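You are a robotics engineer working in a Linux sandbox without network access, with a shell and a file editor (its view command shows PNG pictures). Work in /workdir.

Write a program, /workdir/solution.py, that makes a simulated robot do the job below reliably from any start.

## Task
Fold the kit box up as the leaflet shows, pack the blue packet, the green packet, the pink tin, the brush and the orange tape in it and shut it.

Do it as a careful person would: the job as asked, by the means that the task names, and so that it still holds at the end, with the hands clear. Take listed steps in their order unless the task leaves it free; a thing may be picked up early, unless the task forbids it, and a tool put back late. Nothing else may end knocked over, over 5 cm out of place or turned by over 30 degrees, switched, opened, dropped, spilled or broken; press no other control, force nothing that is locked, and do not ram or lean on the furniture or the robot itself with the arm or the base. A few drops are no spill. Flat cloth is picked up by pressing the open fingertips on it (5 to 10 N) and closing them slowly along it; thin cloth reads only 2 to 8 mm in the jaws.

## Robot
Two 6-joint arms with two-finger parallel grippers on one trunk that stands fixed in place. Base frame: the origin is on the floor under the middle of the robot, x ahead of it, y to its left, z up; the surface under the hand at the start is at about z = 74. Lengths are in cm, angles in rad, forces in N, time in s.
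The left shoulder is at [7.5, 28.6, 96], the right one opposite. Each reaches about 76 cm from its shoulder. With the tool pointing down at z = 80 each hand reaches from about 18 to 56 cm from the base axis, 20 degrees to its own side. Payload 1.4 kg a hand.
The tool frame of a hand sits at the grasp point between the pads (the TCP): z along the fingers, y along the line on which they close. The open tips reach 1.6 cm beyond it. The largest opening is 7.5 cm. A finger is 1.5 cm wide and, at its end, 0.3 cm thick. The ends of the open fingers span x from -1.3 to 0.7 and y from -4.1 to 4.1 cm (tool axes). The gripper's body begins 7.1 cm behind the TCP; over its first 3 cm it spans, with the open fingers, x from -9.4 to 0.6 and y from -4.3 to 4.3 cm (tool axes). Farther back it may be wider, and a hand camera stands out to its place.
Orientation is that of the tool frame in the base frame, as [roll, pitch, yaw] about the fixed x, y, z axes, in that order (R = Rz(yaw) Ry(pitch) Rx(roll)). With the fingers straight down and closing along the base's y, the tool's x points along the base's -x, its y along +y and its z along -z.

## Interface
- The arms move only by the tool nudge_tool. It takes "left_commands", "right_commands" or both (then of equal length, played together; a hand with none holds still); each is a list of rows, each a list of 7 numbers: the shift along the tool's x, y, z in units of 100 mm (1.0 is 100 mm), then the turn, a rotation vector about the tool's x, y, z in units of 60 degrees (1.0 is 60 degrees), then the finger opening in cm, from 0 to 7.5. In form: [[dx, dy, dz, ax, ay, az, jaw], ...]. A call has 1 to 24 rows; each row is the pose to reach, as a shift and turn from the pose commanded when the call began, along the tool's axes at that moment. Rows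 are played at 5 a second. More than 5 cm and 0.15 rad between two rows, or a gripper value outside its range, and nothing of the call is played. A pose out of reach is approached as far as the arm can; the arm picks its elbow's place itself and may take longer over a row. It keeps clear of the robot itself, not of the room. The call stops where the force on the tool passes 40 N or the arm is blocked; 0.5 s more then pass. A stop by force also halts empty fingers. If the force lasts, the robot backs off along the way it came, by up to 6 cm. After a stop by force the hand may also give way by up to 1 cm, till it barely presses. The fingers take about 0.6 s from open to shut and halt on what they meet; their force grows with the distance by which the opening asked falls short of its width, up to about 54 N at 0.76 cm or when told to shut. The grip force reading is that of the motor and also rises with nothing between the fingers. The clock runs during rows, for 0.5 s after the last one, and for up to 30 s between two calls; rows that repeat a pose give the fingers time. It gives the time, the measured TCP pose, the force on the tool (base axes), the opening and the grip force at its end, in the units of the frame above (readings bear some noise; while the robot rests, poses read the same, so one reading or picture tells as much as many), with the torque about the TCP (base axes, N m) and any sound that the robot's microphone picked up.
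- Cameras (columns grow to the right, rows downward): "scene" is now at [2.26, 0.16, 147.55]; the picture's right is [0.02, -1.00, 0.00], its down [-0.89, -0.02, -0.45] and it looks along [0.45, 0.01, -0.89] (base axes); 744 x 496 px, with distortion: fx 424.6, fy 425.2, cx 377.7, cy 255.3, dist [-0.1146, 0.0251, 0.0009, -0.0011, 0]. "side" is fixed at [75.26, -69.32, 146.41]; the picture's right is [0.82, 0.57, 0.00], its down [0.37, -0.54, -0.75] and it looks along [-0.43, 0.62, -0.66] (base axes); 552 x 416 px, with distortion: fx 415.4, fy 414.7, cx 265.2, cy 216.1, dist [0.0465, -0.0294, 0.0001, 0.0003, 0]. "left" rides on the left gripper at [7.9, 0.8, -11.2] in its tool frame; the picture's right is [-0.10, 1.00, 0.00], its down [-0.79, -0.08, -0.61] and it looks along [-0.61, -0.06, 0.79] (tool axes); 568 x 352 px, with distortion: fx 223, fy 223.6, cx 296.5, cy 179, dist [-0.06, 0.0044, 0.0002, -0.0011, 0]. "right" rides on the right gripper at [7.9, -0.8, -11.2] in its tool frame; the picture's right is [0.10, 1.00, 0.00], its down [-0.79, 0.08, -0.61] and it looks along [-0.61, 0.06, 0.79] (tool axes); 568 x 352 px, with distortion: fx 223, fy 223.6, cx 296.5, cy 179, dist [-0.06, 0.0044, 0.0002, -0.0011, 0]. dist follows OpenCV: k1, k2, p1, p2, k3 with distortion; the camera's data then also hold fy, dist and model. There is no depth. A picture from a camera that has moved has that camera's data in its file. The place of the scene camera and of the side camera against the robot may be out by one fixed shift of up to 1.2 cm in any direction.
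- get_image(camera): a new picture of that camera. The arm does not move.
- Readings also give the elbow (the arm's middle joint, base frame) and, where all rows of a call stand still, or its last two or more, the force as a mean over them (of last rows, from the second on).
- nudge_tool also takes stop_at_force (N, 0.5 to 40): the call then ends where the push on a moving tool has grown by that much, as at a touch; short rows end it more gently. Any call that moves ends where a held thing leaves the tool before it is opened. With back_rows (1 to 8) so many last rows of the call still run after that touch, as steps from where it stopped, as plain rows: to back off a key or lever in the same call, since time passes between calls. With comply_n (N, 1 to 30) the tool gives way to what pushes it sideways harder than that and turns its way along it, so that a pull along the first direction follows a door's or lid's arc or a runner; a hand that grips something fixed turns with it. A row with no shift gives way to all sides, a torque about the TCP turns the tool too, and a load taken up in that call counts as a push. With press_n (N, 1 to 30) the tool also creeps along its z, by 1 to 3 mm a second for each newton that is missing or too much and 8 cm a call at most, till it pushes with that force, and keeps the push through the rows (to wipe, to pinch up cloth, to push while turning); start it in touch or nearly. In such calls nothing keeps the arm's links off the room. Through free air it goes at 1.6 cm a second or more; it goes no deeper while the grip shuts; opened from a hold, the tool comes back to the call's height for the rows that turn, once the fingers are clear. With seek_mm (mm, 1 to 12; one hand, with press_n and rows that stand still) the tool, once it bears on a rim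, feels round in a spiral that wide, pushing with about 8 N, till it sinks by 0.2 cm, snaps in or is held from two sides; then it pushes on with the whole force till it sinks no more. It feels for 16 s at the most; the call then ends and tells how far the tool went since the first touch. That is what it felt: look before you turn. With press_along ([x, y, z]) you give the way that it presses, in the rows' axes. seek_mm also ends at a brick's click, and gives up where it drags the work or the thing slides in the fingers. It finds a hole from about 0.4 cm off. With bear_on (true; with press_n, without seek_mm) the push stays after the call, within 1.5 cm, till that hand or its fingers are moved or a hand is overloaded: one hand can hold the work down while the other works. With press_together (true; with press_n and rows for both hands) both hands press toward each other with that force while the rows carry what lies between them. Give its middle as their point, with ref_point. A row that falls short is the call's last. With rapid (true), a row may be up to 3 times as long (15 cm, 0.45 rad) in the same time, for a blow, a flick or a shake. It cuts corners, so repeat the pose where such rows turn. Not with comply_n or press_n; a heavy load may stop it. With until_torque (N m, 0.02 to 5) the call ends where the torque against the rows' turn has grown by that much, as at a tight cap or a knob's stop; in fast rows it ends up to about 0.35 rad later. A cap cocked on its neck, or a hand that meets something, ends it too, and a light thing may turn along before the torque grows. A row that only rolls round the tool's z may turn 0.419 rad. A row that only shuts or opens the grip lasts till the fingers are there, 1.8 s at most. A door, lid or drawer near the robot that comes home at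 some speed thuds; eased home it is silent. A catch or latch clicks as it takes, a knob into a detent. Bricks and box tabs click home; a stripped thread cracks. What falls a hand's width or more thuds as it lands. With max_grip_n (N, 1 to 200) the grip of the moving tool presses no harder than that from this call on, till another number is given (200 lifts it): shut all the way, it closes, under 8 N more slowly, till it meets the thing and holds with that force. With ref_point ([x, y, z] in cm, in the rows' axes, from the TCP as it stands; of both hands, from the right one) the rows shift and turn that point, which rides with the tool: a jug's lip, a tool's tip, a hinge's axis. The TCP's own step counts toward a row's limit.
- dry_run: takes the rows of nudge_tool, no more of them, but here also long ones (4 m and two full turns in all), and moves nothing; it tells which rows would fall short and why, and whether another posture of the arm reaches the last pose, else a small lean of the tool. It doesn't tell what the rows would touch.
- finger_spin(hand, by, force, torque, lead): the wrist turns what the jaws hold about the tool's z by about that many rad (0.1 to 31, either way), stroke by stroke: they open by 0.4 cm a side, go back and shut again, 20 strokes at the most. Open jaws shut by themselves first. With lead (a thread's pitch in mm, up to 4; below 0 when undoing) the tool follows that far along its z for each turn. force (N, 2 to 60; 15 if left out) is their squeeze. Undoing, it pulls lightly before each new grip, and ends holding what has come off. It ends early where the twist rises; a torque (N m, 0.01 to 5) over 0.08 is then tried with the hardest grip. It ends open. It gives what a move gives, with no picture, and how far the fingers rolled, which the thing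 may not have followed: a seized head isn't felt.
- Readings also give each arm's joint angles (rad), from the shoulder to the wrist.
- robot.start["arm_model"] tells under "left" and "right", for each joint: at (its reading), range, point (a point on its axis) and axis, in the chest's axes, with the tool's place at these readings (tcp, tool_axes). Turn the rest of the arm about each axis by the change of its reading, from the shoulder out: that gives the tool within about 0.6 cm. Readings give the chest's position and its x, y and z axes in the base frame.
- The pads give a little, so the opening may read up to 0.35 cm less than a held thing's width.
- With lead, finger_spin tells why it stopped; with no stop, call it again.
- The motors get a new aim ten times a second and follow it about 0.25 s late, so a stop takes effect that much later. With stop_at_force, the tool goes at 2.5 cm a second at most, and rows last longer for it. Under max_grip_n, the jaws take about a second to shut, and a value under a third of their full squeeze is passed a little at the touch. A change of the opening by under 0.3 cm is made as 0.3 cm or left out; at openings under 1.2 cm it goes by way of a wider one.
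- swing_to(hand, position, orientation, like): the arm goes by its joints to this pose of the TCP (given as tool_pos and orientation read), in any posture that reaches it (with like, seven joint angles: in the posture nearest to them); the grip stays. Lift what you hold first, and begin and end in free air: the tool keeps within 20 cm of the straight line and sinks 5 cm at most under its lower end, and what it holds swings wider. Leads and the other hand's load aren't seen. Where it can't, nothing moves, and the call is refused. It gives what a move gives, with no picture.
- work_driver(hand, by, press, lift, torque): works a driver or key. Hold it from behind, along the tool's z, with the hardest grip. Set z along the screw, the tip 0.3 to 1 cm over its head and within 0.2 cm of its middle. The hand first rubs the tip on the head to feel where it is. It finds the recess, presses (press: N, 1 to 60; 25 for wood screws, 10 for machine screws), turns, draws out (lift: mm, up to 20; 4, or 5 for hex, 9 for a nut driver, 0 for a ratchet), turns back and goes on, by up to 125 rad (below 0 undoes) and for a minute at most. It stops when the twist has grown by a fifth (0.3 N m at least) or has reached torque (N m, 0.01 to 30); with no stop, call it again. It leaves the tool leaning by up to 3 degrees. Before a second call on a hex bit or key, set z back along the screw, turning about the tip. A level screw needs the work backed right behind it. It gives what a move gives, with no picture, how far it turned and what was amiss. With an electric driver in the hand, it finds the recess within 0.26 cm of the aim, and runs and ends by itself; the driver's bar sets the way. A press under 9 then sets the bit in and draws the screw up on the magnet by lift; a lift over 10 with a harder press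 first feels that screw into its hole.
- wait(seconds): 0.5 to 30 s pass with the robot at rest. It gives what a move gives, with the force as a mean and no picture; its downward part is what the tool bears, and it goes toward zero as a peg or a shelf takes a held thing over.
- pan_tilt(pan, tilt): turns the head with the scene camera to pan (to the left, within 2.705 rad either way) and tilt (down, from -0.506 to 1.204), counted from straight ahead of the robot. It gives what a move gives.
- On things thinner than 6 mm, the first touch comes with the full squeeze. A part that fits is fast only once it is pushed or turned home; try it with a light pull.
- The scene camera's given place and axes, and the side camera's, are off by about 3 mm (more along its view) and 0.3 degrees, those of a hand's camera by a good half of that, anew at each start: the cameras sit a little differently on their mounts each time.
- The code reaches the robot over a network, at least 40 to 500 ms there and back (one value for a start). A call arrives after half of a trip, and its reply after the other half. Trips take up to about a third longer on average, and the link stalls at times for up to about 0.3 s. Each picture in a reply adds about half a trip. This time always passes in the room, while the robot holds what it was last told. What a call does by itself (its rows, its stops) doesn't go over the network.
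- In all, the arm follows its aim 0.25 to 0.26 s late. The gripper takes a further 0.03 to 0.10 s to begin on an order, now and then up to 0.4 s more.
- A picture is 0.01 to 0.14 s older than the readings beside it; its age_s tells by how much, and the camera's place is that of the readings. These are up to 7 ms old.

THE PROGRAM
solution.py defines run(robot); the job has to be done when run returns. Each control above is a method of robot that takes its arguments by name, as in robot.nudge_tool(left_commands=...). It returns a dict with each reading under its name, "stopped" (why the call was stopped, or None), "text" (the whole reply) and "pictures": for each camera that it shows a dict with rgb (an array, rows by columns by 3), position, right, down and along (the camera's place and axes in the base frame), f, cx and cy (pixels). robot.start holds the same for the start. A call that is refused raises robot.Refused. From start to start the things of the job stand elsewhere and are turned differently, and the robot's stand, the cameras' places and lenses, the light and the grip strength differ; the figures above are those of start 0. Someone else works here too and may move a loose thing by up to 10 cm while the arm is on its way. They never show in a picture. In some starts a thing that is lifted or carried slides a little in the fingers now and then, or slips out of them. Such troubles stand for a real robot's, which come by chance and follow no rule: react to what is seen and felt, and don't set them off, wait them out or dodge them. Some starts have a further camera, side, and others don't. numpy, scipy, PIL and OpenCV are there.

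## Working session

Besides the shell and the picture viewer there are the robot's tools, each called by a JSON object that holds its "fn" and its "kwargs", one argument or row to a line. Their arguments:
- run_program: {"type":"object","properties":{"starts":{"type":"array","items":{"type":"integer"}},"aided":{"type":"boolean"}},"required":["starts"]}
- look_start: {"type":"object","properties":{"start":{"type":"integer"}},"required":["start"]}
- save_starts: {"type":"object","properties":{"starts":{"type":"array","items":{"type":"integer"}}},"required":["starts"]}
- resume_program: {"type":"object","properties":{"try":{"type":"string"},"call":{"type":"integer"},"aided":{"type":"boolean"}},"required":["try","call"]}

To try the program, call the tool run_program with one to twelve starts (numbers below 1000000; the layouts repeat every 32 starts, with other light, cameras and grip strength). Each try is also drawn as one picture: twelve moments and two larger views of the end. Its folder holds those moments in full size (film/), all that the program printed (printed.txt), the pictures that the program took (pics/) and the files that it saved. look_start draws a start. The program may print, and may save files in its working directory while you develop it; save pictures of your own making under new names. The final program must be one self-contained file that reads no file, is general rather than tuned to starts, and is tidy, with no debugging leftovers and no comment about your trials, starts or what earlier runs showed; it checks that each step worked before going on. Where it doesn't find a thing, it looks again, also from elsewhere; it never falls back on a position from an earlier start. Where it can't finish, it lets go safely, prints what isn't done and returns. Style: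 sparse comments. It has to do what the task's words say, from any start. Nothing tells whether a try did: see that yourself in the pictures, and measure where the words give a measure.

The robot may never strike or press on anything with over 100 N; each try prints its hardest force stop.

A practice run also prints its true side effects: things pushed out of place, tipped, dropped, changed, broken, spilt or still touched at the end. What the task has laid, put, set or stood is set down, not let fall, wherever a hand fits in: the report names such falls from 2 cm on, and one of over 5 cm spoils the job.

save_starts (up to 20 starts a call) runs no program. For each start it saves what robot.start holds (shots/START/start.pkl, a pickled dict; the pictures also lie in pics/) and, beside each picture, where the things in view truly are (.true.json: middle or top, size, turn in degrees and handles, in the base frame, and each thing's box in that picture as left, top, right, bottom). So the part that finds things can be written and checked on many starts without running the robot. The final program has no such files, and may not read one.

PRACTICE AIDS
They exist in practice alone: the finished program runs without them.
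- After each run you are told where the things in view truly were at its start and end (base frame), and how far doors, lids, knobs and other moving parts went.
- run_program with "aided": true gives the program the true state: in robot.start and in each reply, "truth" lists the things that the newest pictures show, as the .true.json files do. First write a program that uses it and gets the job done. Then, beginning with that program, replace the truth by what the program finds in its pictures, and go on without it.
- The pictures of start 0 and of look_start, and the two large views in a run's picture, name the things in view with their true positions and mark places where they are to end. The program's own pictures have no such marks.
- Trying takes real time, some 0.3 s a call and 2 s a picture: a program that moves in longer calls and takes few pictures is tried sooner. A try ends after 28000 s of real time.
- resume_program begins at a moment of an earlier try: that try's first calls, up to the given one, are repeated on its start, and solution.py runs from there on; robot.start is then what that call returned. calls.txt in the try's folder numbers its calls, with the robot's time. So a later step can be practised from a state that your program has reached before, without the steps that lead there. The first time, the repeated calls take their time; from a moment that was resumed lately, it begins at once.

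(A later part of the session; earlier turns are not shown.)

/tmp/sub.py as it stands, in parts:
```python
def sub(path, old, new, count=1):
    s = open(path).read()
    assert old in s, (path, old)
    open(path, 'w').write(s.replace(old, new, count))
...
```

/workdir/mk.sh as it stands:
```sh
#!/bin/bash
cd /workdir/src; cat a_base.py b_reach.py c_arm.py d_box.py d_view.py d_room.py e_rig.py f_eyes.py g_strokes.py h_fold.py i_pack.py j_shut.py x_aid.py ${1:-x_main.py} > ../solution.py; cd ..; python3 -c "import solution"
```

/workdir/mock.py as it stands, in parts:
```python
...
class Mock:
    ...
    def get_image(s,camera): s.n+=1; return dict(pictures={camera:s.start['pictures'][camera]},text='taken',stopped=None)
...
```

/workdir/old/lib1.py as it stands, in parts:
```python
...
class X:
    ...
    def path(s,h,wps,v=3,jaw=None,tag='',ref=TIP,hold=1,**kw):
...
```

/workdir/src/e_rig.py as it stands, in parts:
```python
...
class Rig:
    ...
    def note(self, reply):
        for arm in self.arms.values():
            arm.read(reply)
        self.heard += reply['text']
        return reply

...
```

```bash
cd /workdir; cat src/h_fold.py
```

```text
# ---------------------------------------------------------------- folding

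SIDES, WINGS, EARS = ['side+', 'side-'], ['wing+', 'wing-'], ['back ear+', 'back ear-', 'front ear+', 'front ear-']
SQUEEZES = 17, 15, 19


class Folder(Eyes):
    """Folds the blank up into an open box."""

    def plan(self, stroke, skip=(), others=None, hands=HANDS, paired=False):
        return self.choose(stroke.moved(*placement(self.box.pose)), self.obstacles(skip), others, hands, paired and others is not None)

    def approach(self, make, skip=(), plan=None, others=None, hands=HANDS):
        """Go to a stroke's first waypoint and look from there; gives its waypoints as the box then lies."""
        for attempt in range(3):
            plan = plan or self.plan(make(), skip, others, hands)
            if plan.margin < -.6:
                raise Trouble('no posture for the stroke')
            self.begin(plan)
            before = self.box.rims(), self.box.pose.copy()
            self.look(plan.hand)
            if norm(self.box.world(self.box.rims()) - self.box.world(*before)).max() < 1.5:
                return plan, self.again(plan, make())
            plan = None
        raise Trouble('the box keeps moving')

    def again(self, plan, stroke):
        return stroke.moved(*placement(self.box.pose)).keys(plan.index)

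    def ease(self, strokes, poses):
        """For each pose of the box: the margin that the best alternative of the hardest stroke has."""
        R, t = spin(EZ, poses[:, 2])[:, None, None], np.c_[poses[:, :2], np.full(len(poses), TABLE)][:, None, None]
        worst = np.full(len(poses), 9.)
        for s in strokes:
            tip, tool, force, best = turned(R, s.tip) + t, R @ s.R, turned(R, s.force), np.full(len(poses), -9.)
            jaw = np.broadcast_to(s.jaw, tip.shape[:-1])
            for side in {1, -1} - {-np.sign(s.end[0] * np.cos(self.box.pose[2]))}:
                q, spare, forearm = posture(side, tip, tool)
                *aim, twist = strained(tip, tool, force)
                margin = np.minimum.reduce([spare - 1, posture(side, *aim)[1] - 1, (.24 - twist) * 40]).min(2)
                margin = np.minimum(margin, np.minimum(2 * floor_gap(tip, tool, jaw).min(2) + 1, (1.3 - abs(np.diff(q, axis=2)).max((2, 3))) * 6))
                margin = np.minimum(margin, self.room.footing(tip, force))
                k = margin > -3
                balls = covering(tip[k], tool[k], jaw[k], forearm[k])
                margin[k] = np.minimum(margin[k], np.minimum(2 * plate_gap(balls) - .8, self.room.gap(balls)).min(1, initial=9))
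                best = np.maximum(best, margin.max(1))
            worst = np.minimum(worst, best)
        return worst

    def contents(self):
        return [name for name, pose in self.room.items.items() if (abs(self.box.local(pose * vec(1, 1, 0))[:2]) < (10, 9)).all()]

    def handles(self):
        return [n for n in ('side+', 'side-', 'front') if self.box.angle[n] > 55 and (n != 'front' or self.tucked)]

    def suit(self, *strokes):
        """Slide the box to where the strokes can be played, unless they can where it is."""
        for attempt in range(3):
            here = self.ease(strokes, self.box.pose[None])[0]
            if here > .6 - .3 * attempt:
                return
            steps = np.array(grid(np.arange(-12, 13, 2), np.arange(-9, 10, 3), np.arange(-24, 25, 8) * DEG if self.handles() else [0])).T
            poses, rims = self.box.pose + steps, self.box.rims()
            room = np.array([self.room.fit(self.box.world(rims, pose), pose, self.contents()) for pose in poses])
            way = norm(steps * vec(1, 1, 20))
            keep = np.argsort(way + 1e3 * (room < min(0., room[way.argmin()])))[:(room >= min(0., room[way.argmin()])).sum()][:260]
            ease = self.ease(strokes, poses[keep])
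            astray = np.hypot(poses[keep, 1] + 2 * np.cos(poses[keep, 2]), 20 * wrap(poses[keep, 2], np.pi))
            i = (np.exp(1.5 - ease) + way[keep] / 16 + astray / 20 + .5 * np.exp(-room[keep])).argmin()
            if ease[i] < here + .3:
                return
            self.release()
            self.slide(poses[keep[i]])

    def slide(self, goal):
        start, (R1, t1) = self.box.pose.copy(), placement(goal)

        def stroke():
            R0, t0 = placement(self.box.pose)
            if self.handles():
                tip, R, rock = (np.concatenate(a) for a in zip(*[handle_keys(self.box, n) for n in self.handles()]))
                jaw, shut, cost, press, drag = 4., 0., abs(rock) / 30, 0 * EZ, 0 * EZ
            else:
                tools = leanings(20, 20, 8)
                u, v, j = grid((-4, 0, 4), (2, 7), range(len(tools)))
                tip, R = np.c_[u, v, 0 * u + CARD], tools[j.astype(int)]
                jaw = shut = 6.
                cost, press = 30 * abs(R[:, 2, 1]) + abs(u) / 4 + abs(v - 7) / 5, -6 * EZ
                drag = 3.3 * R0.T @ unit(t1 - t0 + 1e-6)
            end, Q = (tip @ R1.T + t1 - t0) @ R0, R0.T @ R1 @ R
            return Stroke([key(tip + 6 * EZ, R, jaw), key(tip, R, jaw), key(tip, R, shut, press + drag), key(end, Q, shut, press + drag),
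                           key(end, Q, shut, press), key(end, Q, jaw), key(end + 6 * EZ, Q, jaw)], cost)

        plan, keys = self.approach(stroke, skip=['side+', 'side-', 'front ear+', 'front ear-'] + family('front') if self.handles() else NAMES)
        self.move(plan.arm, keys[:2])
        if self.handles() and self.grip(plan.arm, 0) < .08:
            raise Trouble('missed the wall')
        self.move(plan.arm, keys[2:], step=1.5)
        for name in self.contents():
            del self.room.items[name]
        self.box.pose = np.array(goal)
        self.look(plan.hand, 4)
        self.log('slide', plan, start, goal)

    def pinch(self, name, squeeze):
        self.release()
        plan, keys = self.approach(lambda: pinch_stroke(self.box, name), family(name))
        arm = plan.arm
        self.move(arm, keys[:2])
        self.move(arm, keys[2:4], step=1.)
        held = self.grip(arm, 0, squeeze, hold=3)
        if held > keys[3][2] - 2.2:
            rolling = [key(tip, R, 0, force, moment) for tip, R, jaw, force, moment in
                       self.again(plan, pinch_stroke(self.box, name, held=held + .1))[4:]]
            self.move(arm, rolling, step=1.5)
        end = arm.width
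        tip, R = arm.planned()
        self.move(arm, [key(tip, R, 0, -4 * EZ)], hold=0)
        self.grip(arm, 7.5)
        self.move(arm, [key(tip + 2.5 * EZ, R, 7.5), key(keys[0][0] + EZ, keys[0][1], 7.5)])
        if name == 'inner':
            self.expect('top', self.box.angle['top'] + 3, 4)
        self.expect(name, self.box.angle[name] + (1.5 if name == 'inner' else 10), 4 if name == 'inner' else 9)
        self.look(plan.hand)
        self.log('pinch', plan, name, held, end)

    def capture(self, arm, keys):
        self.move(arm, keys[:2])
        self.move(arm, keys[2:4], step=1.)
        self.grip(arm, 0)
        self.move(arm, keys[4:5], step=1.)
        if arm.width < .08:
            raise Trouble('the panel is not between the fingers')

    def roll(self, name, plan):
        plan, keys = self.approach(lambda: roll_stroke(self.box, name), family(name), plan)
        self.capture(plan.arm, keys)
        self.move(plan.arm, keys[5:8], step=1.5)
        held = plan.arm.width
        self.move(plan.arm, keys[8:])
        self.expect(name, max(self.box.angle[name], sprung(plan.stroke.top[0])))
        self.look(plan.hand)
        self.log('roll', plan, name, plan.stroke.top, held)

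    def flatten(self, name):
        self.suit(flatten_stroke(self.box, name, True))
        plan, keys = self.held(lambda: flatten_stroke(self.box, name), family(name), 16, PANELS[name].crease * EY)
        self.move(plan.arm, keys[:2])
        self.move(plan.arm, keys[2:9], step=1.)
        self.move(plan.arm, keys[9:])
        for each in family(name):
            self.expect(each, *((89, 5) if each == name else (-20, 20)))
        self.look(plan.hand)
        self.log('flatten', plan, name)

    def persist(self, what, done, step, tries, names=()):
        """Repeat a step until it shows as done."""
        self.failures = []
        for attempt in range(tries):
            if done():
                return
            try:
                step(attempt)
            except (Trouble, self.robot.Refused) as trouble:
                print(f'{what}: {trouble}')
                self.failures += [self.last] * bool(self.last)
                for arm in sorted(self.arms.values(), key=lambda arm: arm.jaw + arm.width, reverse=True):
                    self.withdraw(arm)
                self.doubt.update({name: 20. for name in names if self.doubt[name] > FIXED})
                self.review()
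                self.log('review', None)
        if not done():
            raise Trouble(what + ' is not done')

    def fold(self, name, enough=74):
        def step(attempt):
            self.suit(*folding_strokes(self.box, name))
            plan = self.plan(roll_stroke(self.box, name), family(name)) if self.box.angle[name] > 6 else None
            if plan and plan.margin > -.3 and (plan.stroke.risk[0] < 3 or self.box.angle[name] > 30):
                self.roll(name, plan)
            else:
                self.pinch(name, SQUEEZES[attempt % 3])
        self.persist('folding the ' + name, lambda: self.box.angle[name] > enough, step, 12, [name])

    def partners(self, make, skip, hold, around=(), paired=False):
        """The plans for a stroke and for holding the box with the other hand meanwhile."""
        pairs = []
        for hand in HANDS:
            work = self.plan(make(), skip, hands=[hand])
            if work.margin > -.6:
                pairs.append((work, self.plan(hold(), around, work.balls(), [OTHER[hand]], paired)))
                if pairs[-1][1].margin < 1:
                    work = self.plan(make(), skip, pairs[-1][1].balls(), [hand], paired)
                    pairs.append((work, self.plan(hold(), around, work.balls(), [OTHER[hand]], paired)))
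        pairs = [p for p in pairs if min(p[0].margin, p[1].margin) > -.6]
        if not pairs:
            raise Trouble('no postures for both hands')
        return min(pairs, key=lambda p: p[0].score + p[1].score)

    def bring(self, plan, make):
        """Like approach, but the other hand stays where it is."""
        if plan.margin < -.6:
            raise Trouble('no posture for the stroke')
        self.last = plan
        self.travel(plan.arm, plan.keys[0])
        self.look(plan.hand)
        return plan, self.again(plan, make())

    def held(self, make, skip, press, near):
        """Press the box down with one hand and bring the other to the start of a stroke."""
        def hold():
            return hold_stroke(self.box, press, near)
        work, holder = self.partners(make, skip, hold)
        if holder.arm.force[2] > 1 - press or arm_gap(work.balls(), holder.arm.balls()).min() < 3:
            self.release()
            holder, keys = self.approach(hold, (), holder, work.balls(), [holder.hand])
            self.move(holder.arm, keys)
        return self.bring(work, make)

    def release(self):
        for arm in self.arms.values():
            if arm.force[2] < -1 and arm.jaw == 0 and arm.planned()[0][2] < TABLE + 4:
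                tip, R = arm.planned()
                if arm.width > .08:
                    self.move(arm, [key(tip, R)])
                    self.grip(arm, 3.)
                self.move(arm, [key(tip, R, arm.jaw), key(vec(*tip[:2], TABLE + 7.5), R, arm.jaw)])

    def fold_ear(self, name, enough=79):
        def step(attempt):
            if self.ease([ear_stroke(self.box, name, True)], self.box.pose[None])[0] < 0:
                self.suit(ear_stroke(self.box, name, True))
            plan, keys = self.held(lambda: ear_stroke(self.box, name), family(PANELS[name].parent), 9, -1.2 * PANELS[name].crease[1] * EY)
            self.move(plan.arm, keys[:2])
            if self.grip(plan.arm, 0) < .08:
                raise Trouble('missed the ear')
            self.move(plan.arm, keys[2:7])
            held = plan.arm.width
            self.move(plan.arm, keys[7:])
            self.expect(name, max(self.box.angle[name], sprung(plan.stroke.top[0])))
            self.look(plan.hand)
            self.log('ear', plan, name, plan.stroke.top, held)
        self.persist('folding the ' + name, lambda: self.box.angle[name] > enough, step, 6, [name])

    def raise_front(self):
        plan, keys = self.held(lambda: raise_stroke(self.box), family('front'), 16, 8 * EY)
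        self.capture(plan.arm, keys)
        self.move(plan.arm, keys[5:7], step=1.5)
        self.move(plan.arm, keys[7:])
        for name, angle, doubt in (('front', 38, 15), ('top', 16, 8), ('inner', 7, 8)):
            self.expect(name, max(self.box.angle[name], angle), doubt)
        self.look(plan.hand)
        self.log('raise', plan)

    def tuck(self):
        plan, keys = self.held(lambda: tuck_stroke(self.box), family('front') + ['front ear+', 'front ear-'], 16, 8 * EY)
        arm, bias, (u, v, w) = plan.arm, 0., placement(self.box.pose)[0].T
        self.move(arm, keys[:2])
        self.move(arm, keys[2:5])
        for tip, *rest in keys[5:7]:
            for again in range(3):
                self.move(arm, [key(tip + bias * v, *rest)], step=1.)
                miss = (tip - arm.pose()[0]) @ v
                if abs(miss) < .2:
                    break
                bias = np.clip(bias + miss, -1.5, 1.5)
        self.heard = ''
        self.move(arm, [key(tip + bias * v, *rest) for tip, *rest in keys[7:13]], step=1., hold=6, max_grip_n=200)
        tip, R = arm.pose()[0], keys[12][1]
        self.log('tuck', plan, bias, self.box.local(tip), arm.width, arm.squeeze)
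        for rocking in range(6):
            if arm.width < 1.15:
                break
            self.move(arm, [key(tip, R, 0, up * EZ, moment * u) for moment, up in ((110, 3), (-90, -5), (0, 0))], step=.5)
            self.log('rock', plan, arm.width)
        foot = keys[12][0]
        for squeeze in (9, 12, 7, 15):
            if 'click' in self.heard or arm.width > 1.5:
                break
            self.move(arm, [key(arm.pose()[0], R)])
            self.grip(arm, 1.7)
            self.move(arm, [key(foot + 1.8 * EZ, R, 1.7)])
            self.grip(arm, 0, squeeze, hold=5)
            self.move(arm, [key(foot, R, 0, -(4 + 1.5 * squeeze) * EZ)], step=1., hold=4)
            self.log('stroke', plan, squeeze, arm.width, self.box.local(arm.pose()[0]), arm.felt())
        self.move(arm, [key(arm.pose()[0], R)])
        self.grip(arm, arm.width + 1.8)
        self.move(arm, [key(foot + 7 * EZ, R, arm.jaw)])
        clicked = 'click' in self.heard
        for name, latched, loose in (('front', 90, 45), ('top', 80, 50), ('inner', 100, 33)):
            self.expect(name, *((latched, 6) if clicked else (loose, 20)))
        self.look(plan.hand)
        self.tucked = self.box.angle['front'] > 78 and free_edge(self.box, 'inner')[0][2] < 1.5
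        self.log('tucked', plan, clicked, self.tucked)
        if self.tucked:
            for name in family('front') + SIDES + EARS[2:]:
                self.expect(name, {'top': 80., 'inner': 100.}.get(name, 90.), FIXED)

    def fold_front(self):
        def step(attempt):
            if self.box.angle['front'] > 30:
                return self.tuck()
            plan = self.plan(raise_stroke(self.box), family('front')) if free_edge(self.box, 'inner')[1] > 9 else None
            if plan and plan.margin > -.3 and plan.stroke.risk[0] < 3:
                return self.raise_front()
            self.pinch('inner', SQUEEZES[attempt % 3])
        self.persist('rolling the front wall over', lambda: self.tucked, step, 12, family('front'))
        self.release()

    def crease(self, name):
        """Stand a panel up and press its crease, so that it stays upright."""
        def step(attempt):
            self.fold(name, 60 if name in WINGS else 70)
            self.flatten(name)
            self.pressed.add(name)
        self.persist('creasing the ' + name, lambda: name in self.pressed and self.box.angle[name] > 82, step, 4, family(name))

    def fold_up(self):
        def easiest(names):
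            return sorted(names, key=lambda name: -self.ease(folding_strokes(self.box, name), self.box.pose[None])[0])

        def sides():
            for name in easiest(SIDES):
                self.fold(name, 70)

        def flat():
            for name in SIDES:
                self.crease(name)

        def ears():
            self.persist('lifting the inner wall', lambda: free_edge(self.box, 'inner')[1] > 11, lambda k: self.pinch('inner', SQUEEZES[k % 3]), 9)
            self.suit(*[ear_stroke(self.box, name, True) for name in EARS])
            for name in EARS:
                self.fold_ear(name)

        def flaps():
            for name in easiest(WINGS):
                self.fold(name, 60)
            self.fold('flap', 48)

        def wings():
            for name in WINGS:
                self.crease(name)
            self.release()

        return [('sides', sides), ('flat', flat), ('ears', ears), ('front', self.fold_front), ('flaps', flaps), ('wings', wings)]
```

```bash
cd /workdir; cat src/i_pack.py src/j_shut.py src/x_aid.py src/x_main.py
```

```text
# ---------------------------------------------------------------- packing

SLOTS = {'blue packet': (-5, 3.9), 'green packet': (5.25, 3.9), 'pink tin': (3.6, -3), 'brush': (.25, 3.9), 'orange tape': (-3.6, -3)}


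def across(name, yaw, rock, roll):
    """Tool orientations that close across an item, and the fingertips' offsets from the middle of its foot."""
    turn, rock, roll = grid(np.arange(0, 360, 15 if ITEMS[name][0] == ITEMS[name][1] else 180), rock, roll)
    R = spin(EZ, yaw + turn * DEG) @ spin(EY, rock * DEG) @ spin(EX, roll * DEG) @ frame(-EZ, EX)
    low = .3 + .65 * abs(R[:, 2, 0]) + ITEMS[name][1] / 2 * abs(R[:, 2, 1])
    return R, along(low, EZ) + .6 * R[:, :, 2] * vec(1, 1, 0), rock, roll


def pick_stroke(name, pose, rock):
    R, offset, rock, roll = across(name, pose[2], [rock], (-10, 0, 10))
    tip, jaw = vec(*pose[:2], TABLE) + offset, min(7.5, ITEMS[name][1] + 2.6)
    above = tip + along(8.5 - offset[:, 2], EZ) - 3 * R[:, :, 2] * vec(1, 1, 0)
    keys = [key(above, R, jaw), key(tip + 2.5 * EZ, R, jaw), key(tip + along(1.3 * abs(R[:, 2, 1]), EZ), R, jaw), key(tip, R, ITEMS[name][1])]
    return Stroke(keys + [key(above, R, ITEMS[name][1])], abs(roll) / 6 + abs(rock - 8) / 25)


def place_stroke(name, held, hand=0):
    R, offset, rock, roll = across(name, np.pi / 2, held + vec(-10, 0, 10), [0])
    tip, jaw = vec(*SLOTS[name], CARD) + offset, ITEMS[name][1] + .9
    above = tip + along(8.5 - offset[:, 2], EZ)
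    keys = [key(above, R, jaw), key(tip + 2.5 * EZ, R, jaw), key(tip, R, jaw, -1.5 * EZ), key(above, R, jaw)]
    return Stroke(keys, abs(rock - held) / 8, hand)


def drag_stroke(start, ends, cost):
    """The shut fingers press on an item and draw it along."""
    tools = leanings(60, 15, 8)
    i, j = (a.astype(int) for a in grid(range(len(tools)), range(len(ends))))
    R, pull = tools[i], unit(ends[j] - start)
    offset = along(1.8 + .65 * abs(R[:, 2, 0]), EZ)
    start, end, force = start + offset, ends[j] + offset, 2 * pull - 4.5 * EZ
    keys = [key(start + 6 * EZ - 4 * R[:, :, 2] * vec(1, 1, 0), R), key(start + .8 * EZ, R), key(start, R, 0, -4.5 * EZ), key(end, R, 0, force)]
    return Stroke(keys + [key(end, R), key(end + 6 * EZ, R)], cost[j] + 2 * (1 + R[:, 2, 2]))


class Packer(Folder):
    """Puts the items into the open box."""

    def footprint(self, name):
        return self.box.local(self.room.top(name, self.room.items[name]))

    def packed(self, name):
        if name not in self.contents():
            return False
        u, v = self.footprint(name).T[:2]
        return abs(u).max() < 8.9 and -6.4 < v.min() and v.max() < 8.7

    def seek(self, name):
        """Look for an item with the head, and then with the hands."""
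        self.room.items.pop(name, None)
        self.review()
        for x, y in zip(*grid((36, 52), (38, -38, 10, -10))):
            if name in self.room.items:
                return
            arm = self.arms['left' if y > 0 else 'right']
            self.viewpoint(arm, vec(x, y, TABLE + 20))
            self.glance(arm.name, 3)
            self.room.items.update(self.room.spot(self.views[1], self.box))
        if name not in self.room.items:
            raise Trouble(f'the {name} is not found')

    def sight(self, plan, name):
        """Go above an item and look at it from there; gives how far it is from where it was."""
        self.begin(plan)
        was = self.room.items.pop(name)
        self.look(plan.hand)
        self.room.items.update({n: pose for n, pose in self.room.spot(self.views[1], self.box).items() if n == name})
        if name not in self.room.items:
            self.room.items[name] = was
            raise Trouble(f'the {name} is not under the hand')
        pose = self.room.items[name]
        pose[2] = was[2] + wrap(pose[2] - was[2], np.pi) * (ITEMS[name][0] > ITEMS[name][1])
        return norm((pose - was) * vec(1, 1, 6))

    def drag(self, name):
        """Draw an item to where it is easy to take, or to its place if it lies in the box."""
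        start = vec(*self.room.items[name][:2], TABLE)
        if name in self.contents():
            ends, cost = self.box.world(vec(*SLOTS[name], 0))[None], np.zeros(1)
        else:
            way, far = grid(np.arange(16) * np.pi / 8, (5, 9, 14, 19))
            ends = start + along(far * np.cos(way), EX) + along(far * np.sin(way), EY)
            things = np.vstack([self.box.world(self.box.rims()), self.room.loose([name])])[:, :2]
            gaps = norm(np.linspace(start, ends, 5)[1:, :, None, :2] - things).min(-1) - ITEMS[name][0] / 2
            reach = np.hypot(ends[:, 0] - 6, abs(ends[:, 1]) - 30)
            cost = (np.exp(1 - gaps / 1.5).clip(0, 9).sum(0) + np.exp((reach - 48) / 7) + np.exp((28 - reach) / 3) + far / 20
                    + 99 * (self.room.rim_gap(ends) < 6))
            ends, cost = ends[np.argsort(cost)[:5]], np.sort(cost)[:5]
        plan = self.choose(drag_stroke(start, ends, cost), self.obstacles([name]))
        if plan.margin < -.6:
            raise Trouble(f'the {name} is out of reach')
        if self.sight(plan, name) < 4:
            shift = vec(*self.room.items[name][:2], TABLE) - start
            self.move(plan.arm, [key(tip + shift, *rest) for tip, *rest in plan.keys], step=1.5)
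            self.seek(name)
        self.log('drag', plan, name, self.room.items[name])

    def carry(self, name, pick, rock):
        arm, width = pick.arm, ITEMS[name][1]
        keys = pick_stroke(name, self.room.items[name], rock).keys(pick.index)
        self.move(arm, keys[:3], step=1.5)
        held = self.grip(arm, 0, 18, hold=5)
        if abs(held - width) > .9:
            raise Trouble(f'missed the {name}')
        del self.room.items[name]
        self.move(arm, [key(*k[:2]) for k in keys[3:]], step=1.5)
        place = self.plan(place_stroke(name, rock), others=self.arms[OTHER[arm.name]].balls(), hands=[arm.name])
        self.park(self.arms[OTHER[arm.name]], place.balls())
        self.travel(arm, key(*place.keys[0][:2]), 4., .1)
        self.glance(arm.name)
        keys = self.again(place, place_stroke(name, rock))
        self.move(arm, [key(tip, R, 0, force) for tip, R, jaw, force, moment in keys[:3]], step=1.2)
        self.log('carry', pick, name, rock, place.margin, held, arm.width, self.box.local(arm.pose()[0]))
        self.grip(arm, keys[3][2], hold=4)
        self.move(arm, keys[3:], step=1.5)
        self.room.items.pop(name, None)
        self.look(arm.name)
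        self.room.items.update({n: pose for n, pose in self.room.spot(self.views[1], self.box).items() if n == name})

    def pack(self, name):
        def step(attempt):
            if name not in self.room.items or self.failures:
                self.seek(name)
            if self.packed(name):
                return
            options = []
            for hand, rock in [(hand, rock) for hand in HANDS for rock in (-12, 0, 12, 24, 34)]:
                pick = self.choose(pick_stroke(name, self.room.items[name], rock), self.obstacles([name]), hands=[hand])
                if pick.margin > -.2:
                    place = self.choose(place_stroke(name, rock).moved(*placement(self.box.pose)), self.obstacles([name]), hands=[hand])
                    options.append((pick.score + min(place.score, 30 - place.margin), place.margin, pick, rock))
            if not options:
                return self.drag(name)
            score, margin, pick, rock = min(options, key=lambda option: option[0])
            if margin < -.3:
                pose = self.box.pose
                self.suit(place_stroke(name, rock, pick.arm.side * np.sign(np.cos(pose[2]))))
                if self.box.pose is not pose:
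                    return
            if self.sight(pick, name) < 2:
                self.carry(name, pick, rock)
                if name not in self.room.items:
                    self.seek(name)
            self.log('packed', None, name, name in self.room.items and self.box.local(vec(*self.room.items[name][:2], 0))[:2])
        self.persist('packing the ' + name, lambda: self.packed(name), step, 9)

    def pack_all(self):
        for name in list(ITEMS) * 2:
            self.pack(name)

# ---------------------------------------------------------------- shutting

class Job(Packer):
    """Raises the lid and shuts it, its flap tucked in behind the front wall."""

    def slope(self):
        return self.box.angle['back'] + self.box.angle['lid']

    def lift_lid(self, clasp, hand):
        plan = self.plan(lift_stroke(self.box), family('back'), clasp.arm.balls(), [hand])
        plan, keys = self.bring(plan, lambda: lift_stroke(self.box))
        self.move(plan.arm, keys[:2])
        if self.grip(plan.arm, 0, 10, hold=4) < .08:
            raise Trouble('missed the wing')
        self.move(plan.arm, keys[2:8])
        self.move(plan.arm, keys[8:], max_grip_n=200)
        self.expect('back', self.box.angle['back'] + 9, 9)
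        self.expect('lid', self.box.angle['lid'] + 4, 6)
        self.look(hand)
        self.log('lifted', plan)

    def raise_lid(self):
        lid, wall, ajar = family('back'), family('front') + EARS[2:], Box(self.box.pose)
        ajar.angle.update(back=max(15., self.box.angle['back']), lid=self.box.angle['lid'])
        self.suit(lift_stroke(self.box), push_stroke(ajar), clasp_stroke(ajar))
        push, clasp = self.partners(lambda: push_stroke(ajar), lid, lambda: clasp_stroke(ajar), wall, True)
        clasp, holding = self.approach(lambda: clasp_stroke(self.box), wall, clasp, push.balls()[:1], [clasp.hand])
        self.move(clasp.arm, holding[:2])
        if self.grip(clasp.arm, 0) < .08:
            raise Trouble('missed the front wall')
        self.move(clasp.arm, holding[2:4])
        for attempt in range(3):
            if lid_end(self.box)[2] < 3.5:
                self.lift_lid(clasp, push.hand)
        if lid_end(self.box)[2] < 3:
            raise Trouble('the lid lies flat')
        push, keys = self.bring(self.plan(push_stroke(self.box), lid, clasp.balls(), [push.hand], True), lambda: push_stroke(self.box))
        holding = self.again(clasp, clasp_stroke(self.box))
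        self.move(push.arm, keys[:3])
        self.move(push.arm, keys[3:9])
        self.move(clasp.arm, holding[2:3])
        self.move(clasp.arm, [key(holding[2][0] + .6 * placement(self.box.pose)[0][:, 1], holding[2][1], 2.1), holding[8]], step=1.)
        self.move(push.arm, keys[9:10])
        self.move(clasp.arm, holding[10:])
        self.move(push.arm, keys[10:11])
        self.room.items = {}
        self.expect('back', 89, 2)
        self.expect('lid', 57, 6)
        self.look(clasp.hand)
        self.log('over', push)
        if self.slope() < 130:
            raise Trouble('the lid has fallen back')
        self.cap(clasp.arm, push.arm, keys[11])

    def cap(self, arm, other, away):
        start, flap, v = self.slope() - 88, self.box.angle['flap'], placement(self.box.pose)[0][:, 1]

        def make():
            return cap_stroke(start, flap)

        there = other.balls()
        cap = self.choose(make().moved(*placement(self.box.pose)), None, [there] * 3 + [there + 99] * 9, [arm.name], True)
        self.last = cap
        self.travel(arm, cap.keys[0])
        self.move(arm, cap.keys[1:3], step=1.)
        self.move(other, [away])
        prop = self.plan(prop_stroke(), NAMES, cap.balls(), [other.name])
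        self.travel(other, prop.keys[0])
        self.expect('lid', max(start + 2, 64), 3)
        self.glance(other.name)
        self.log('took', cap)
        propping = self.again(prop, prop_stroke())
        self.move(other, propping[:4], step=1.)
        self.box.pose[:2] += (self.box.local(other.pose()[0])[1] - 9.7) * v[:2]
        keys, bias = self.again(cap, make()), np.zeros(3)
        for i in range(3, 8):
            bias = self.settle(arm, keys[i], bias, vec(3, 3, 1))
            self.log('cap', prop, i, bias, self.box.local(arm.pose()[0])[1:], self.box.local(keys[i][0])[1:])
        self.move(arm, keys[8:11], step=1.)
        self.move(arm, keys[11:])
        self.move(other, propping[4:])
        self.expect('back', 87, 2)
        self.expect('lid', 88, 10)
        self.expect('flap', 80, 20)
        self.look(arm.name)
        self.log('shut', None)

    def shut(self):
        def step(attempt):
            if self.box.angle['back'] < 25:
                for name in EARS[:2]:
                    self.fold_ear(name, 77)
            self.release()
            self.raise_lid()
        self.persist('shutting the lid', lambda: self.slope() > 174, step, 1, ['back', 'lid', 'flap'])
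import pickle, os, glob, time
np.set_printoptions(precision=1, suppress=True, linewidth=200)
TRUE = {'front': 'front wall', 'top': 'wall top', 'inner': 'inner wall', 'back': 'back wall', 'lid': 'lid', 'flap': 'lid flap'}
for _t, _w in (('+', 'right'), ('-', 'left')):
    TRUE.update({'side' + _t: _w + ' side', 'front ear' + _t: _w + ' front ear', 'back ear' + _t: _w + ' back ear', 'wing' + _t: _w + ' lid wing'})
SHORT = {n: ''.join(w[0] for w in n.split())+(n[-1] if n[-1] in '+-' else n[1:3]) for n in TRUE}


SEEN = {}


class Spy:
    def __init__(s, robot):
        s.r, s.start, s.Refused, s.n, s.T, s.clock, s.fresh = robot, robot.start, robot.Refused, 0, {}, robot.start['clock'], {}
        s.take(robot.start)

    def take(s, r):
        s.clock = r.get('clock', s.clock)
        s.P = (getattr(s, 'P', None) if 'P' in s.__dict__ else [])[-3:] + [(c, {**{k: v for k, v in p.items() if k != 'rgb'}, 'n': s.n}) for c, p in (r.get('pictures') or {}).items()]
        for t in r.get('truth', []): s.T[t['name']] = t; s.fresh[t['name']] = s.n

    def __getattr__(s, name):
        def call(**k):
            r = getattr(s.r, name)(**k); s.n += 1; s.take(r)
            if name == 'nudge_tool':
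                odd = [l for l in r['text'].split('\n') if not l.startswith(('left_', 'right_', 'chest', 'head', 'clock', 'truth')) and 'joints allow' not in l and l]
                if odd: print('   ', s.n, ' / '.join(odd)[:400])
            return r
        return call

    def pics(s, n): return dict(s.P[-n:])

    def angles(s):
        A = {n: s.T['kit box ' + w]['now'] for n, w in TRUE.items() if 'kit box ' + w in s.T}
        if 'lid' in A and 'centre' in s.T['kit box lid'] and s.fresh['kit box lid'] >= s.fresh.get('kit box back wall', -1) and s.T['kit box lid']['centre'][2] > 75:
            p = Box(s.pose()).local(vec(*s.T['kit box lid']['centre'])); l = A['lid'] * DEG
            A['back'] = (np.arctan2(p[2] - .15, p[1] - 9.15) - np.arctan2(8.68 * np.sin(l), 5.05 + 8.68 * np.cos(l))) / DEG
        return A

    def pose(s):
        b = s.T['kit box']; return vec(*b['centre'][:2], b['yaw'] * DEG)


class Dev:
    def log(self, what, plan, *more):
        T, E = self.robot.angles(), dict(self.box.angle)
        if not T: T = E
        for X in (T, E):
            if 'top' in X and 'inner' in X: X['inner'] += X.pop('top')
        new = [n for n, a in T.items() if n in E and (abs(a - SEEN.get(n, (0, 0))[0]) > 2.5 or abs(E[n] - SEEN.get(n, (0, 0))[1]) > 4)]
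        A = ' '.join('%s %.0f%s%.0f' % (SHORT[n], E[n], '/' if self.robot.n - self.robot.fresh.get('kit box ' + TRUE[n], 0) < 4 else '~', T[n]) for n in new)
        SEEN.update({n: (T[n], E[n]) for n in new})
        p = self.box.pose / vec(1, 1, DEG); e = p - self.robot.pose() / vec(1, 1, DEG) if 'kit box' in self.robot.T else 0 * p; e[2] = wrap(e[2], 360)
        print('%d %.0fs' % (self.robot.n, self.robot.clock), what, plan and '%s m%.1f' % (plan.hand[0], plan.margin), *[round(float(m), 2) if isinstance(m, float) else m for m in more],
              '|', p.round(), e if abs(e / (1, 1, 4)).max() > .3 else '', 'sh%.2f' % self.share if self.share < .8 else '', A)

    def glance(self, hand=None, shift=1.5, learn=False):
        D = dict(arms={h: dict(a.__dict__) for h, a in self.arms.items()}, prior=(self.box.pose.copy(), dict(self.box.angle)), doubt=dict(self.doubt), shift=shift, learn=learn,
                 error=self.error, spread=self.spread, room={k: v for k, v in self.room.__dict__.items() if k not in ('bare', 'maps')})
        ok = super().glance(hand, shift, learn)
        D.update(pics=self.robot.pics(len(self.views)), T=dict(self.robot.T), fresh=dict(self.robot.fresh), fit=(self.box.pose.copy(), dict(self.box.angle), self.share, ok), items=dict(self.room.items))
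        if not ok: print('   not seen', self.robot.n, '%.2f' % self.share)
        pickle.dump(D, open('look%04d.pkl' % self.robot.n, 'wb'))
        return ok

    def checkpoint(self, label):
        state = {k: v for k, v in self.__dict__.items() if k not in ('robot', 'arms', 'box', 'room', 'last', 'failures', 'views')}
        D = dict(state=state, arms={h: a.__dict__ for h, a in self.arms.items()}, box=self.box.__dict__, room={k: v for k, v in self.room.__dict__.items() if k != 'maps'}, T=self.robot.T, n=self.robot.n, label=label,
                 start={k: v for k, v in self.robot.start.items() if k != 'pictures'})
        self.note(self.robot.wait(seconds=.5)); D['n'] = self.robot.n; D['clock'] = self.robot.clock; D['tip'] = self.arms['left'].q.copy()
        if not os.environ.get('MOCK'): pickle.dump(D, open('/workdir/ck/%s_%s.pkl' % (os.path.basename(os.getcwd()), label), 'wb'))
        print('checkpoint', label, 'call', self.robot.n)


def resumed(Job, robot):
    spy = Spy(robot)
    if robot.start['clock'] < 1: return Job(spy), None
    for f in sorted(glob.glob('/workdir/ck/*.pkl'))[::-1]:
        D = pickle.load(open(f, 'rb'))
        if abs(D['clock'] - robot.start['clock']) < .06 and abs(np.array(robot.start['left_joint angles'])[JOINTS] - D['tip']).max() < .01:
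            spy.start = D['start']; job = Job(spy); job.__dict__.update(D['state']); job.box = Box(vec(0, 0, 0)); job.box.__dict__.update(D['box']); job.room.__dict__.update(D['room'])
            for h in HANDS: job.arms[h].__dict__.update(D['arms'][h])
            spy.T = {**D['T'], **spy.T}; spy.fresh = dict.fromkeys(spy.T, 0); spy.n = D['n']; print('resumed', f)
            return job, D['label']
    raise RuntimeError('no checkpoint %s' % robot.start['clock'])





class Trial(Dev, Job):
    pass


def run(robot):
    job, at = resumed(Trial, robot)
    def cal():
        job.find_blank(); job.calibrate(); r = job.room
        job.log('cal', None, vec(r.near, r.far, r.right, r.left), r.leaflet / vec(1, 1, DEG), {n[:5]: round(float(norm(p[:2] - job.robot.T[n]['centre'][:2])), 1) if n in job.robot.T else 0 for n, p in r.items.items()})
    steps = [('cal', cal)] + job.fold_up() + [('pack', job.pack_all), ('shut', job.shut)]
    first = [n for n, f in steps].index(at) + 1 if at else 0
    for n, f in steps[first:]:
        f(); job.checkpoint(n)
    job.stand_back(); print('cpu %.0f' % time.process_time())
```

```bash
cd /workdir; mkdir -p ck/old; mv ck/*.pkl ck/old/ 2>/dev/null; ./mk.sh
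```

```text
(no output)
```

{"fn": "run_program", "kwargs": {
  "starts": [27],
  "aided": true
}}

```text
start 27: the program crashed; ended at 6 s after 4 calls; force stops 0; side effects: none; picture: runs/062_start27/film.png
truly, at the start (base frame, cm): kit box middle [44.3, -5.6, 74.1], turned 5.0 degrees; blue packet middle [36.0, -42.2, 74.9], turned -77.0 degrees; kit box inside top [44.3, -5.4, 74.3], turned 5.0 degrees; green packet middle [52.5, -47.4, 74.9], turned 61.0 degrees; pink tin middle [57.8, -34.0, 74.8], turned 19.0 degrees; brush middle [42.0, 37.0, 74.9], turned -46.0 degrees; orange tape middle [62.8, 32.6, 74.9], turned -150.0 degrees; kit box lid flap middle [41.6, 28.0, 74.1], turned to 0.0 degrees (shut 90.0, open 0.0); kit box left lid wing middle [30.8, 16.7, 74.1], turned to 0.0 degrees (shut 90.0, open 0.0); kit box lid middle [42.5, 17.3, 74.1], turned to 0.0 degrees (shut 90.0, open 0.0); kit box left front ear middle [32.6, -18.3, 74.1], turned to -0.0 degrees (shut 90.0, open 0.0); kit box inner wall middle [45.7, -23.0, 74.1], turned to -0.0 degrees (shut 90.0, open 0.0); kit box right lid wing middle [54.1, 18.6, 74.1], turned to 0.0 degrees (shut 90.0, open 0.0); kit box wall top middle [45.4, -20.1, 74.1], turned to -0.0 degrees (shut 90.0, open 0.0); kit box left back ear middle [30.7, 5.1, 74.1], turned to 0.0 degrees (shut 90.0, open 0.0)
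truly, at the end (base frame, cm): kit box middle [44.3, -5.6, 74.1], turned 5.0 degrees; blue packet middle [36.0, -42.2, 74.9], turned -77.0 degrees; kit box inside top [44.3, -5.4, 74.3], turned 5.0 degrees; green packet middle [52.5, -47.4, 74.9], turned 61.0 degrees; pink tin middle [57.8, -34.0, 74.8], turned 19.0 degrees; brush middle [42.0, 37.0, 74.9], turned -46.0 degrees; orange tape middle [62.8, 32.6, 74.9], turned -150.0 degrees; kit box lid flap middle [41.6, 28.0, 74.1], turned to 0.0 degrees (shut 90.0, open 0.0); kit box left front ear middle [32.6, -18.3, 74.1], turned to -0.0 degrees (shut 90.0, open 0.0); kit box left lid wing middle [30.8, 16.7, 74.1], turned to 0.0 degrees (shut 90.0, open 0.0); kit box inner wall middle [45.7, -23.0, 74.1], turned to -0.0 degrees (shut 90.0, open 0.0); kit box wall top middle [45.4, -20.1, 74.1], turned to -0.0 degrees (shut 90.0, open 0.0); kit box lid middle [42.5, 17.3, 74.1], turned to 0.0 degrees (shut 90.0, open 0.0); kit box front wall middle [45.2, -17.2, 74.1], turned to -0.0 degrees (shut 90.0, open 0.0); kit box left side middle [31.6, -6.6, 74.1], turned to 0.0 degrees (shut 90.0, open 0.0); kit box left back ear middle [30.7, 5.1, 74.1], turned to 0.0 degrees (shut 90.0, open 0.0)
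truly, parts that move: kit box lid flap turns from 90 (shut) to 0 (open) degrees: 0 at the start, 0 to 0 on the way, 0 at the end; kit box left lid wing turns from 90 (shut) to 0 (open) degrees: 0 at the start, 0 to 0 on the way, 0 at the end; kit box lid turns from 90 (shut) to 0 (open) degrees: 0 at the start, 0 to 0 on the way, 0 at the end; kit box left front ear turns from 90 (shut) to 0 (open) degrees: -0 at the start, -0 to -0 on the way, -0 at the end; kit box inner wall turns from 90 (shut) to 0 (open) degrees: -0 at the start, -0 to -0 on the way, -0 at the end; kit box right lid wing turns from 90 (shut) to 0 (open) degrees: 0 at the start, 0 to 0 on the way, 0 at the end; kit box wall top turns from 90 (shut) to 0 (open) degrees: -0 at the start, -0 to -0 on the way, -0 at the end; kit box left back ear turns from 90 (shut) to 0 (open) degrees: 0 at the start, 0 to 0 on the way, 0 at the end
Traceback (most recent call last):
  File "solution.py", line 2166, in run
    f(); job.checkpoint(n)
    ~^^
  File "solution.py", line 2161, in cal
    job.find_blank(); job.calibrate(); r = job.room
    ~~~~~~~~~~~~~~^^
  File "solution.py", line 1139, in find_blank
    view, guesses = self.view('scene'), []
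                    ~~~~~~~~~^^^^^^^^^
  File "solution.py", line 984, in view
    picture = self.note(reply or self.robot.get_image(camera=camera))['pictures'][camera]
              ~~~~~~~~~^^^^^^^^^^^^^^^^^^^^^^^^^^^^^^^^^^^^^^^^^^^^^^
  File "solution.py", line 783, in note
    arm.read(reply)
    ~~~~~~~~^^^^^^^
  File "solution.py", line 281, in read
    p = np.array(reply[self.name + '_tool_pos'])
                 ~~~~~^^^^^^^^^^^^^^^^^^^^^^^^^
KeyError: 'left_tool_pos'
```

```bash
cd /workdir; python3 - <<'E'
import sys; sys.path.append('/tmp')
from sub import *
sub('/workdir/src/f_eyes.py', "picture = self.note(reply or self.robot.get_image(camera=camera))['pictures'][camera]", "picture = (reply or self.robot.get_image(camera=camera))['pictures'][camera]")
E
cat /tmp/sub.py; cat runs/062_start27/calls.txt | cut -c1-200; ./mk.sh
```

```text
def sub(path, old, new, count=1):
    s = open(path).read()
    assert old in s, (path, old)
    open(path, 'w').write(s.replace(old, new, count))
H, G, B, M, E, D, C = ['/workdir/src/' + f for f in ('h_fold.py', 'g_strokes.py', 'b_reach.py', 'x_main.py', 'e_rig.py', 'd_box.py', 'c_arm.py')]
1 2.6 s nudge_tool
2 4.6 s nudge_tool
3 5.7 s pan_tilt
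4 5.8 s get_image
```

{"fn": "run_program", "kwargs": {
  "starts": [27],
  "aided": true
}}

```text
start 27: the program crashed; ended at 686 s after 370 calls; force stops 3, the hardest at 40 N; side effects: none; picture: runs/063_start27/film.png
truly, at the start (base frame, cm): kit box middle [44.3, -5.6, 74.1], turned 5.0 degrees; blue packet middle [36.0, -42.2, 74.9], turned -77.0 degrees; kit box inside top [44.3, -5.4, 74.3], turned 5.0 degrees; green packet middle [52.5, -47.4, 74.9], turned 61.0 degrees; pink tin middle [57.8, -34.0, 74.8], turned 19.0 degrees; brush middle [42.0, 37.0, 74.9], turned -46.0 degrees; orange tape middle [62.8, 32.6, 74.9], turned -150.0 degrees; kit box lid flap middle [41.6, 28.0, 74.1], turned to 0.0 degrees (shut 90.0, open 0.0); kit box left lid wing middle [30.8, 16.7, 74.1], turned to 0.0 degrees (shut 90.0, open 0.0); kit box lid middle [42.5, 17.3, 74.1], turned to 0.0 degrees (shut 90.0, open 0.0); kit box left front ear middle [32.6, -18.3, 74.1], turned to -0.0 degrees (shut 90.0, open 0.0); kit box inner wall middle [45.7, -23.0, 74.1], turned to -0.0 degrees (shut 90.0, open 0.0); kit box right lid wing middle [54.1, 18.6, 74.1], turned to 0.0 degrees (shut 90.0, open 0.0); kit box wall top middle [45.4, -20.1, 74.1], turned to -0.0 degrees (shut 90.0, open 0.0); kit box left back ear middle [30.7, 5.1, 74.1], turned to 0.0 degrees (shut 90.0, open 0.0)
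truly, at the end (base frame, cm): kit box middle [43.0, -8.4, 74.2], turned 11.0 degrees; blue packet middle [36.0, -42.2, 74.9], turned -77.0 degrees; kit box inside top [43.0, -8.3, 74.3], turned 11.0 degrees; green packet middle [52.5, -47.4, 74.9], turned 61.0 degrees; pink tin middle [57.8, -34.0, 74.8], turned 19.0 degrees; brush middle [42.0, 37.0, 74.9], turned -46.0 degrees; orange tape middle [62.8, 32.6, 74.9], turned -150.0 degrees; kit box left front ear middle [33.5, -21.7, 76.6], turned to -37.2 degrees (shut 90.0, open 0.0); kit box lid flap middle [36.4, 24.6, 74.2], turned to 0.0 degrees (shut 90.0, open 0.0); kit box inner wall middle [46.5, -25.5, 74.2], turned to -0.0 degrees (shut 90.0, open 0.0); kit box left lid wing middle [27.0, 12.1, 74.2], turned to 0.0 degrees (shut 90.0, open 0.0); kit box wall top middle [45.9, -22.7, 74.2], turned to 0.5 degrees (shut 90.0, open 0.0); kit box left side middle [33.0, -10.4, 76.7], turned to 88.0 degrees (shut 90.0, open 0.0); kit box front wall middle [45.3, -19.9, 74.2], turned to 0.1 degrees (shut 90.0, open 0.0); kit box lid middle [38.5, 14.1, 74.1], turned to 0.0 degrees (shut 90.0, open 0.0); kit box right lid wing middle [49.9, 16.7, 74.2], turned to 1.1 degrees (shut 90.0, open 0.0)
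truly, parts that move: kit box lid flap turns from 90 (shut) to 0 (open) degrees: 0 at the start, 0 to 0 on the way, 0 at the end; kit box left lid wing turns from 90 (shut) to 0 (open) degrees: 0 at the start, 0 to 0 on the way, 0 at the end; kit box lid turns from 90 (shut) to 0 (open) degrees: 0 at the start, -0.7 to 0.1 on the way, 0 at the end; kit box left front ear turns from 90 (shut) to 0 (open) degrees: -0 at the start, -75.6 to 0.1 on the way, -37.2 at the end; kit box inner wall turns from 90 (shut) to 0 (open) degrees: -0 at the start, -0 to -0 on the way, -0 at the end; kit box right lid wing turns from 90 (shut) to 0 (open) degrees: 0 at the start, 0 to 1.3 on the way, 1.1 at the end; kit box wall top turns from 90 (shut) to 0 (open) degrees: -0 at the start, -0 to 0.6 on the way, 0.5 at the end; kit box left back ear turns from 90 (shut) to 0 (open) degrees: 0 at the start, -75.5 to 4.4 on the way, -37.3 at the end
352 stops so far: 2, the hardest at 40 N
    353 left hand out of reach, approached as far as the arm can: row 2 (row 2: the arm would meet the other arm; short by 2.0 cm and 0.052 rad) / stops so far: 2, the hardest at 40 N
creasing the side-: the left arm stopped: out of reach
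    354 left hand out of reach, approached as far as the arm can: row 1 (row 1: the arm would meet the other arm; short by 0.5 cm and 0.017 rad) / stops so far: 2, the hardest at 40 N
    355 stops so far: 2, the hardest at 40 N
    356 stops so far: 2, the hardest at 40 N
    358 stops so far: 2, the hardest at 40 N
    359 stops so far: 2, the hardest at 40 N
    360 right hand out of reach, approached as far as the arm can: row 5 (row 5: the arm would meet the other arm; short by 1.4 cm and 0.017 rad) / stops so far: 2, the hardest at 40 N
    361 stops so far: 2, the hardest at 40 N
    362 stops so far: 2, the hardest at 40 N
    363 right hand out of reach, approached as far as the arm can: row 6 (row 6: the arm would meet the other arm; short by 1.6 cm and 0.0 rad) / stops so far: 2, the hardest at 40 N
    364 right hand out of reach, approached as far as the arm can: row 4 (row 4: joint 4 at its end (1 is at the shoulder); short by 0.7 cm and 0.0 rad) / stops so far: 3, the hardest at 40 N / stopped in row 5 (right hand): the force on the tool passed its limit at 40 N (the readings are from after the stop); the commanded pose is now the measured one
    365 stops so far: 3, the hardest at 40 N
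    366 stops so far: 3, the hardest at 40 N
    367 stops so far: 3, the hardest at 40 N
368 686s review None | [43. -9. 11.]   fla 30/0 s- 89/88 fe- -38/-37
Traceback (most recent call last):
  File "solution.py", line 2166, in run
    f(); job.checkpoint(n)
    ~^^
  File "solution.py", line 1794, in flat
    self.crease(name)
    ~~~~~~~~~~~^^^^^^
  File "solution.py", line 1782, in crease
    self.persist('creasing the ' + name, lambda: name in self.pressed and self.box.angle[name] > 82, step, 4, family(name))
    ~~~~~~~~~~~~^^^^^^^^^^^^^^^^^^^^^^^^^^^^^^^^^^^^^^^^^^^^^^^^^^^^^^^^^^^^^^^^^^^^^^^^^^^^^^^^^^^^^^^^^^^^^^^^^^^^^^^^^^^
  File "solution.py", line 1639, in persist
    raise Trouble(what + ' is not done')
<run_path>.Trouble: creasing the side- is not done
```

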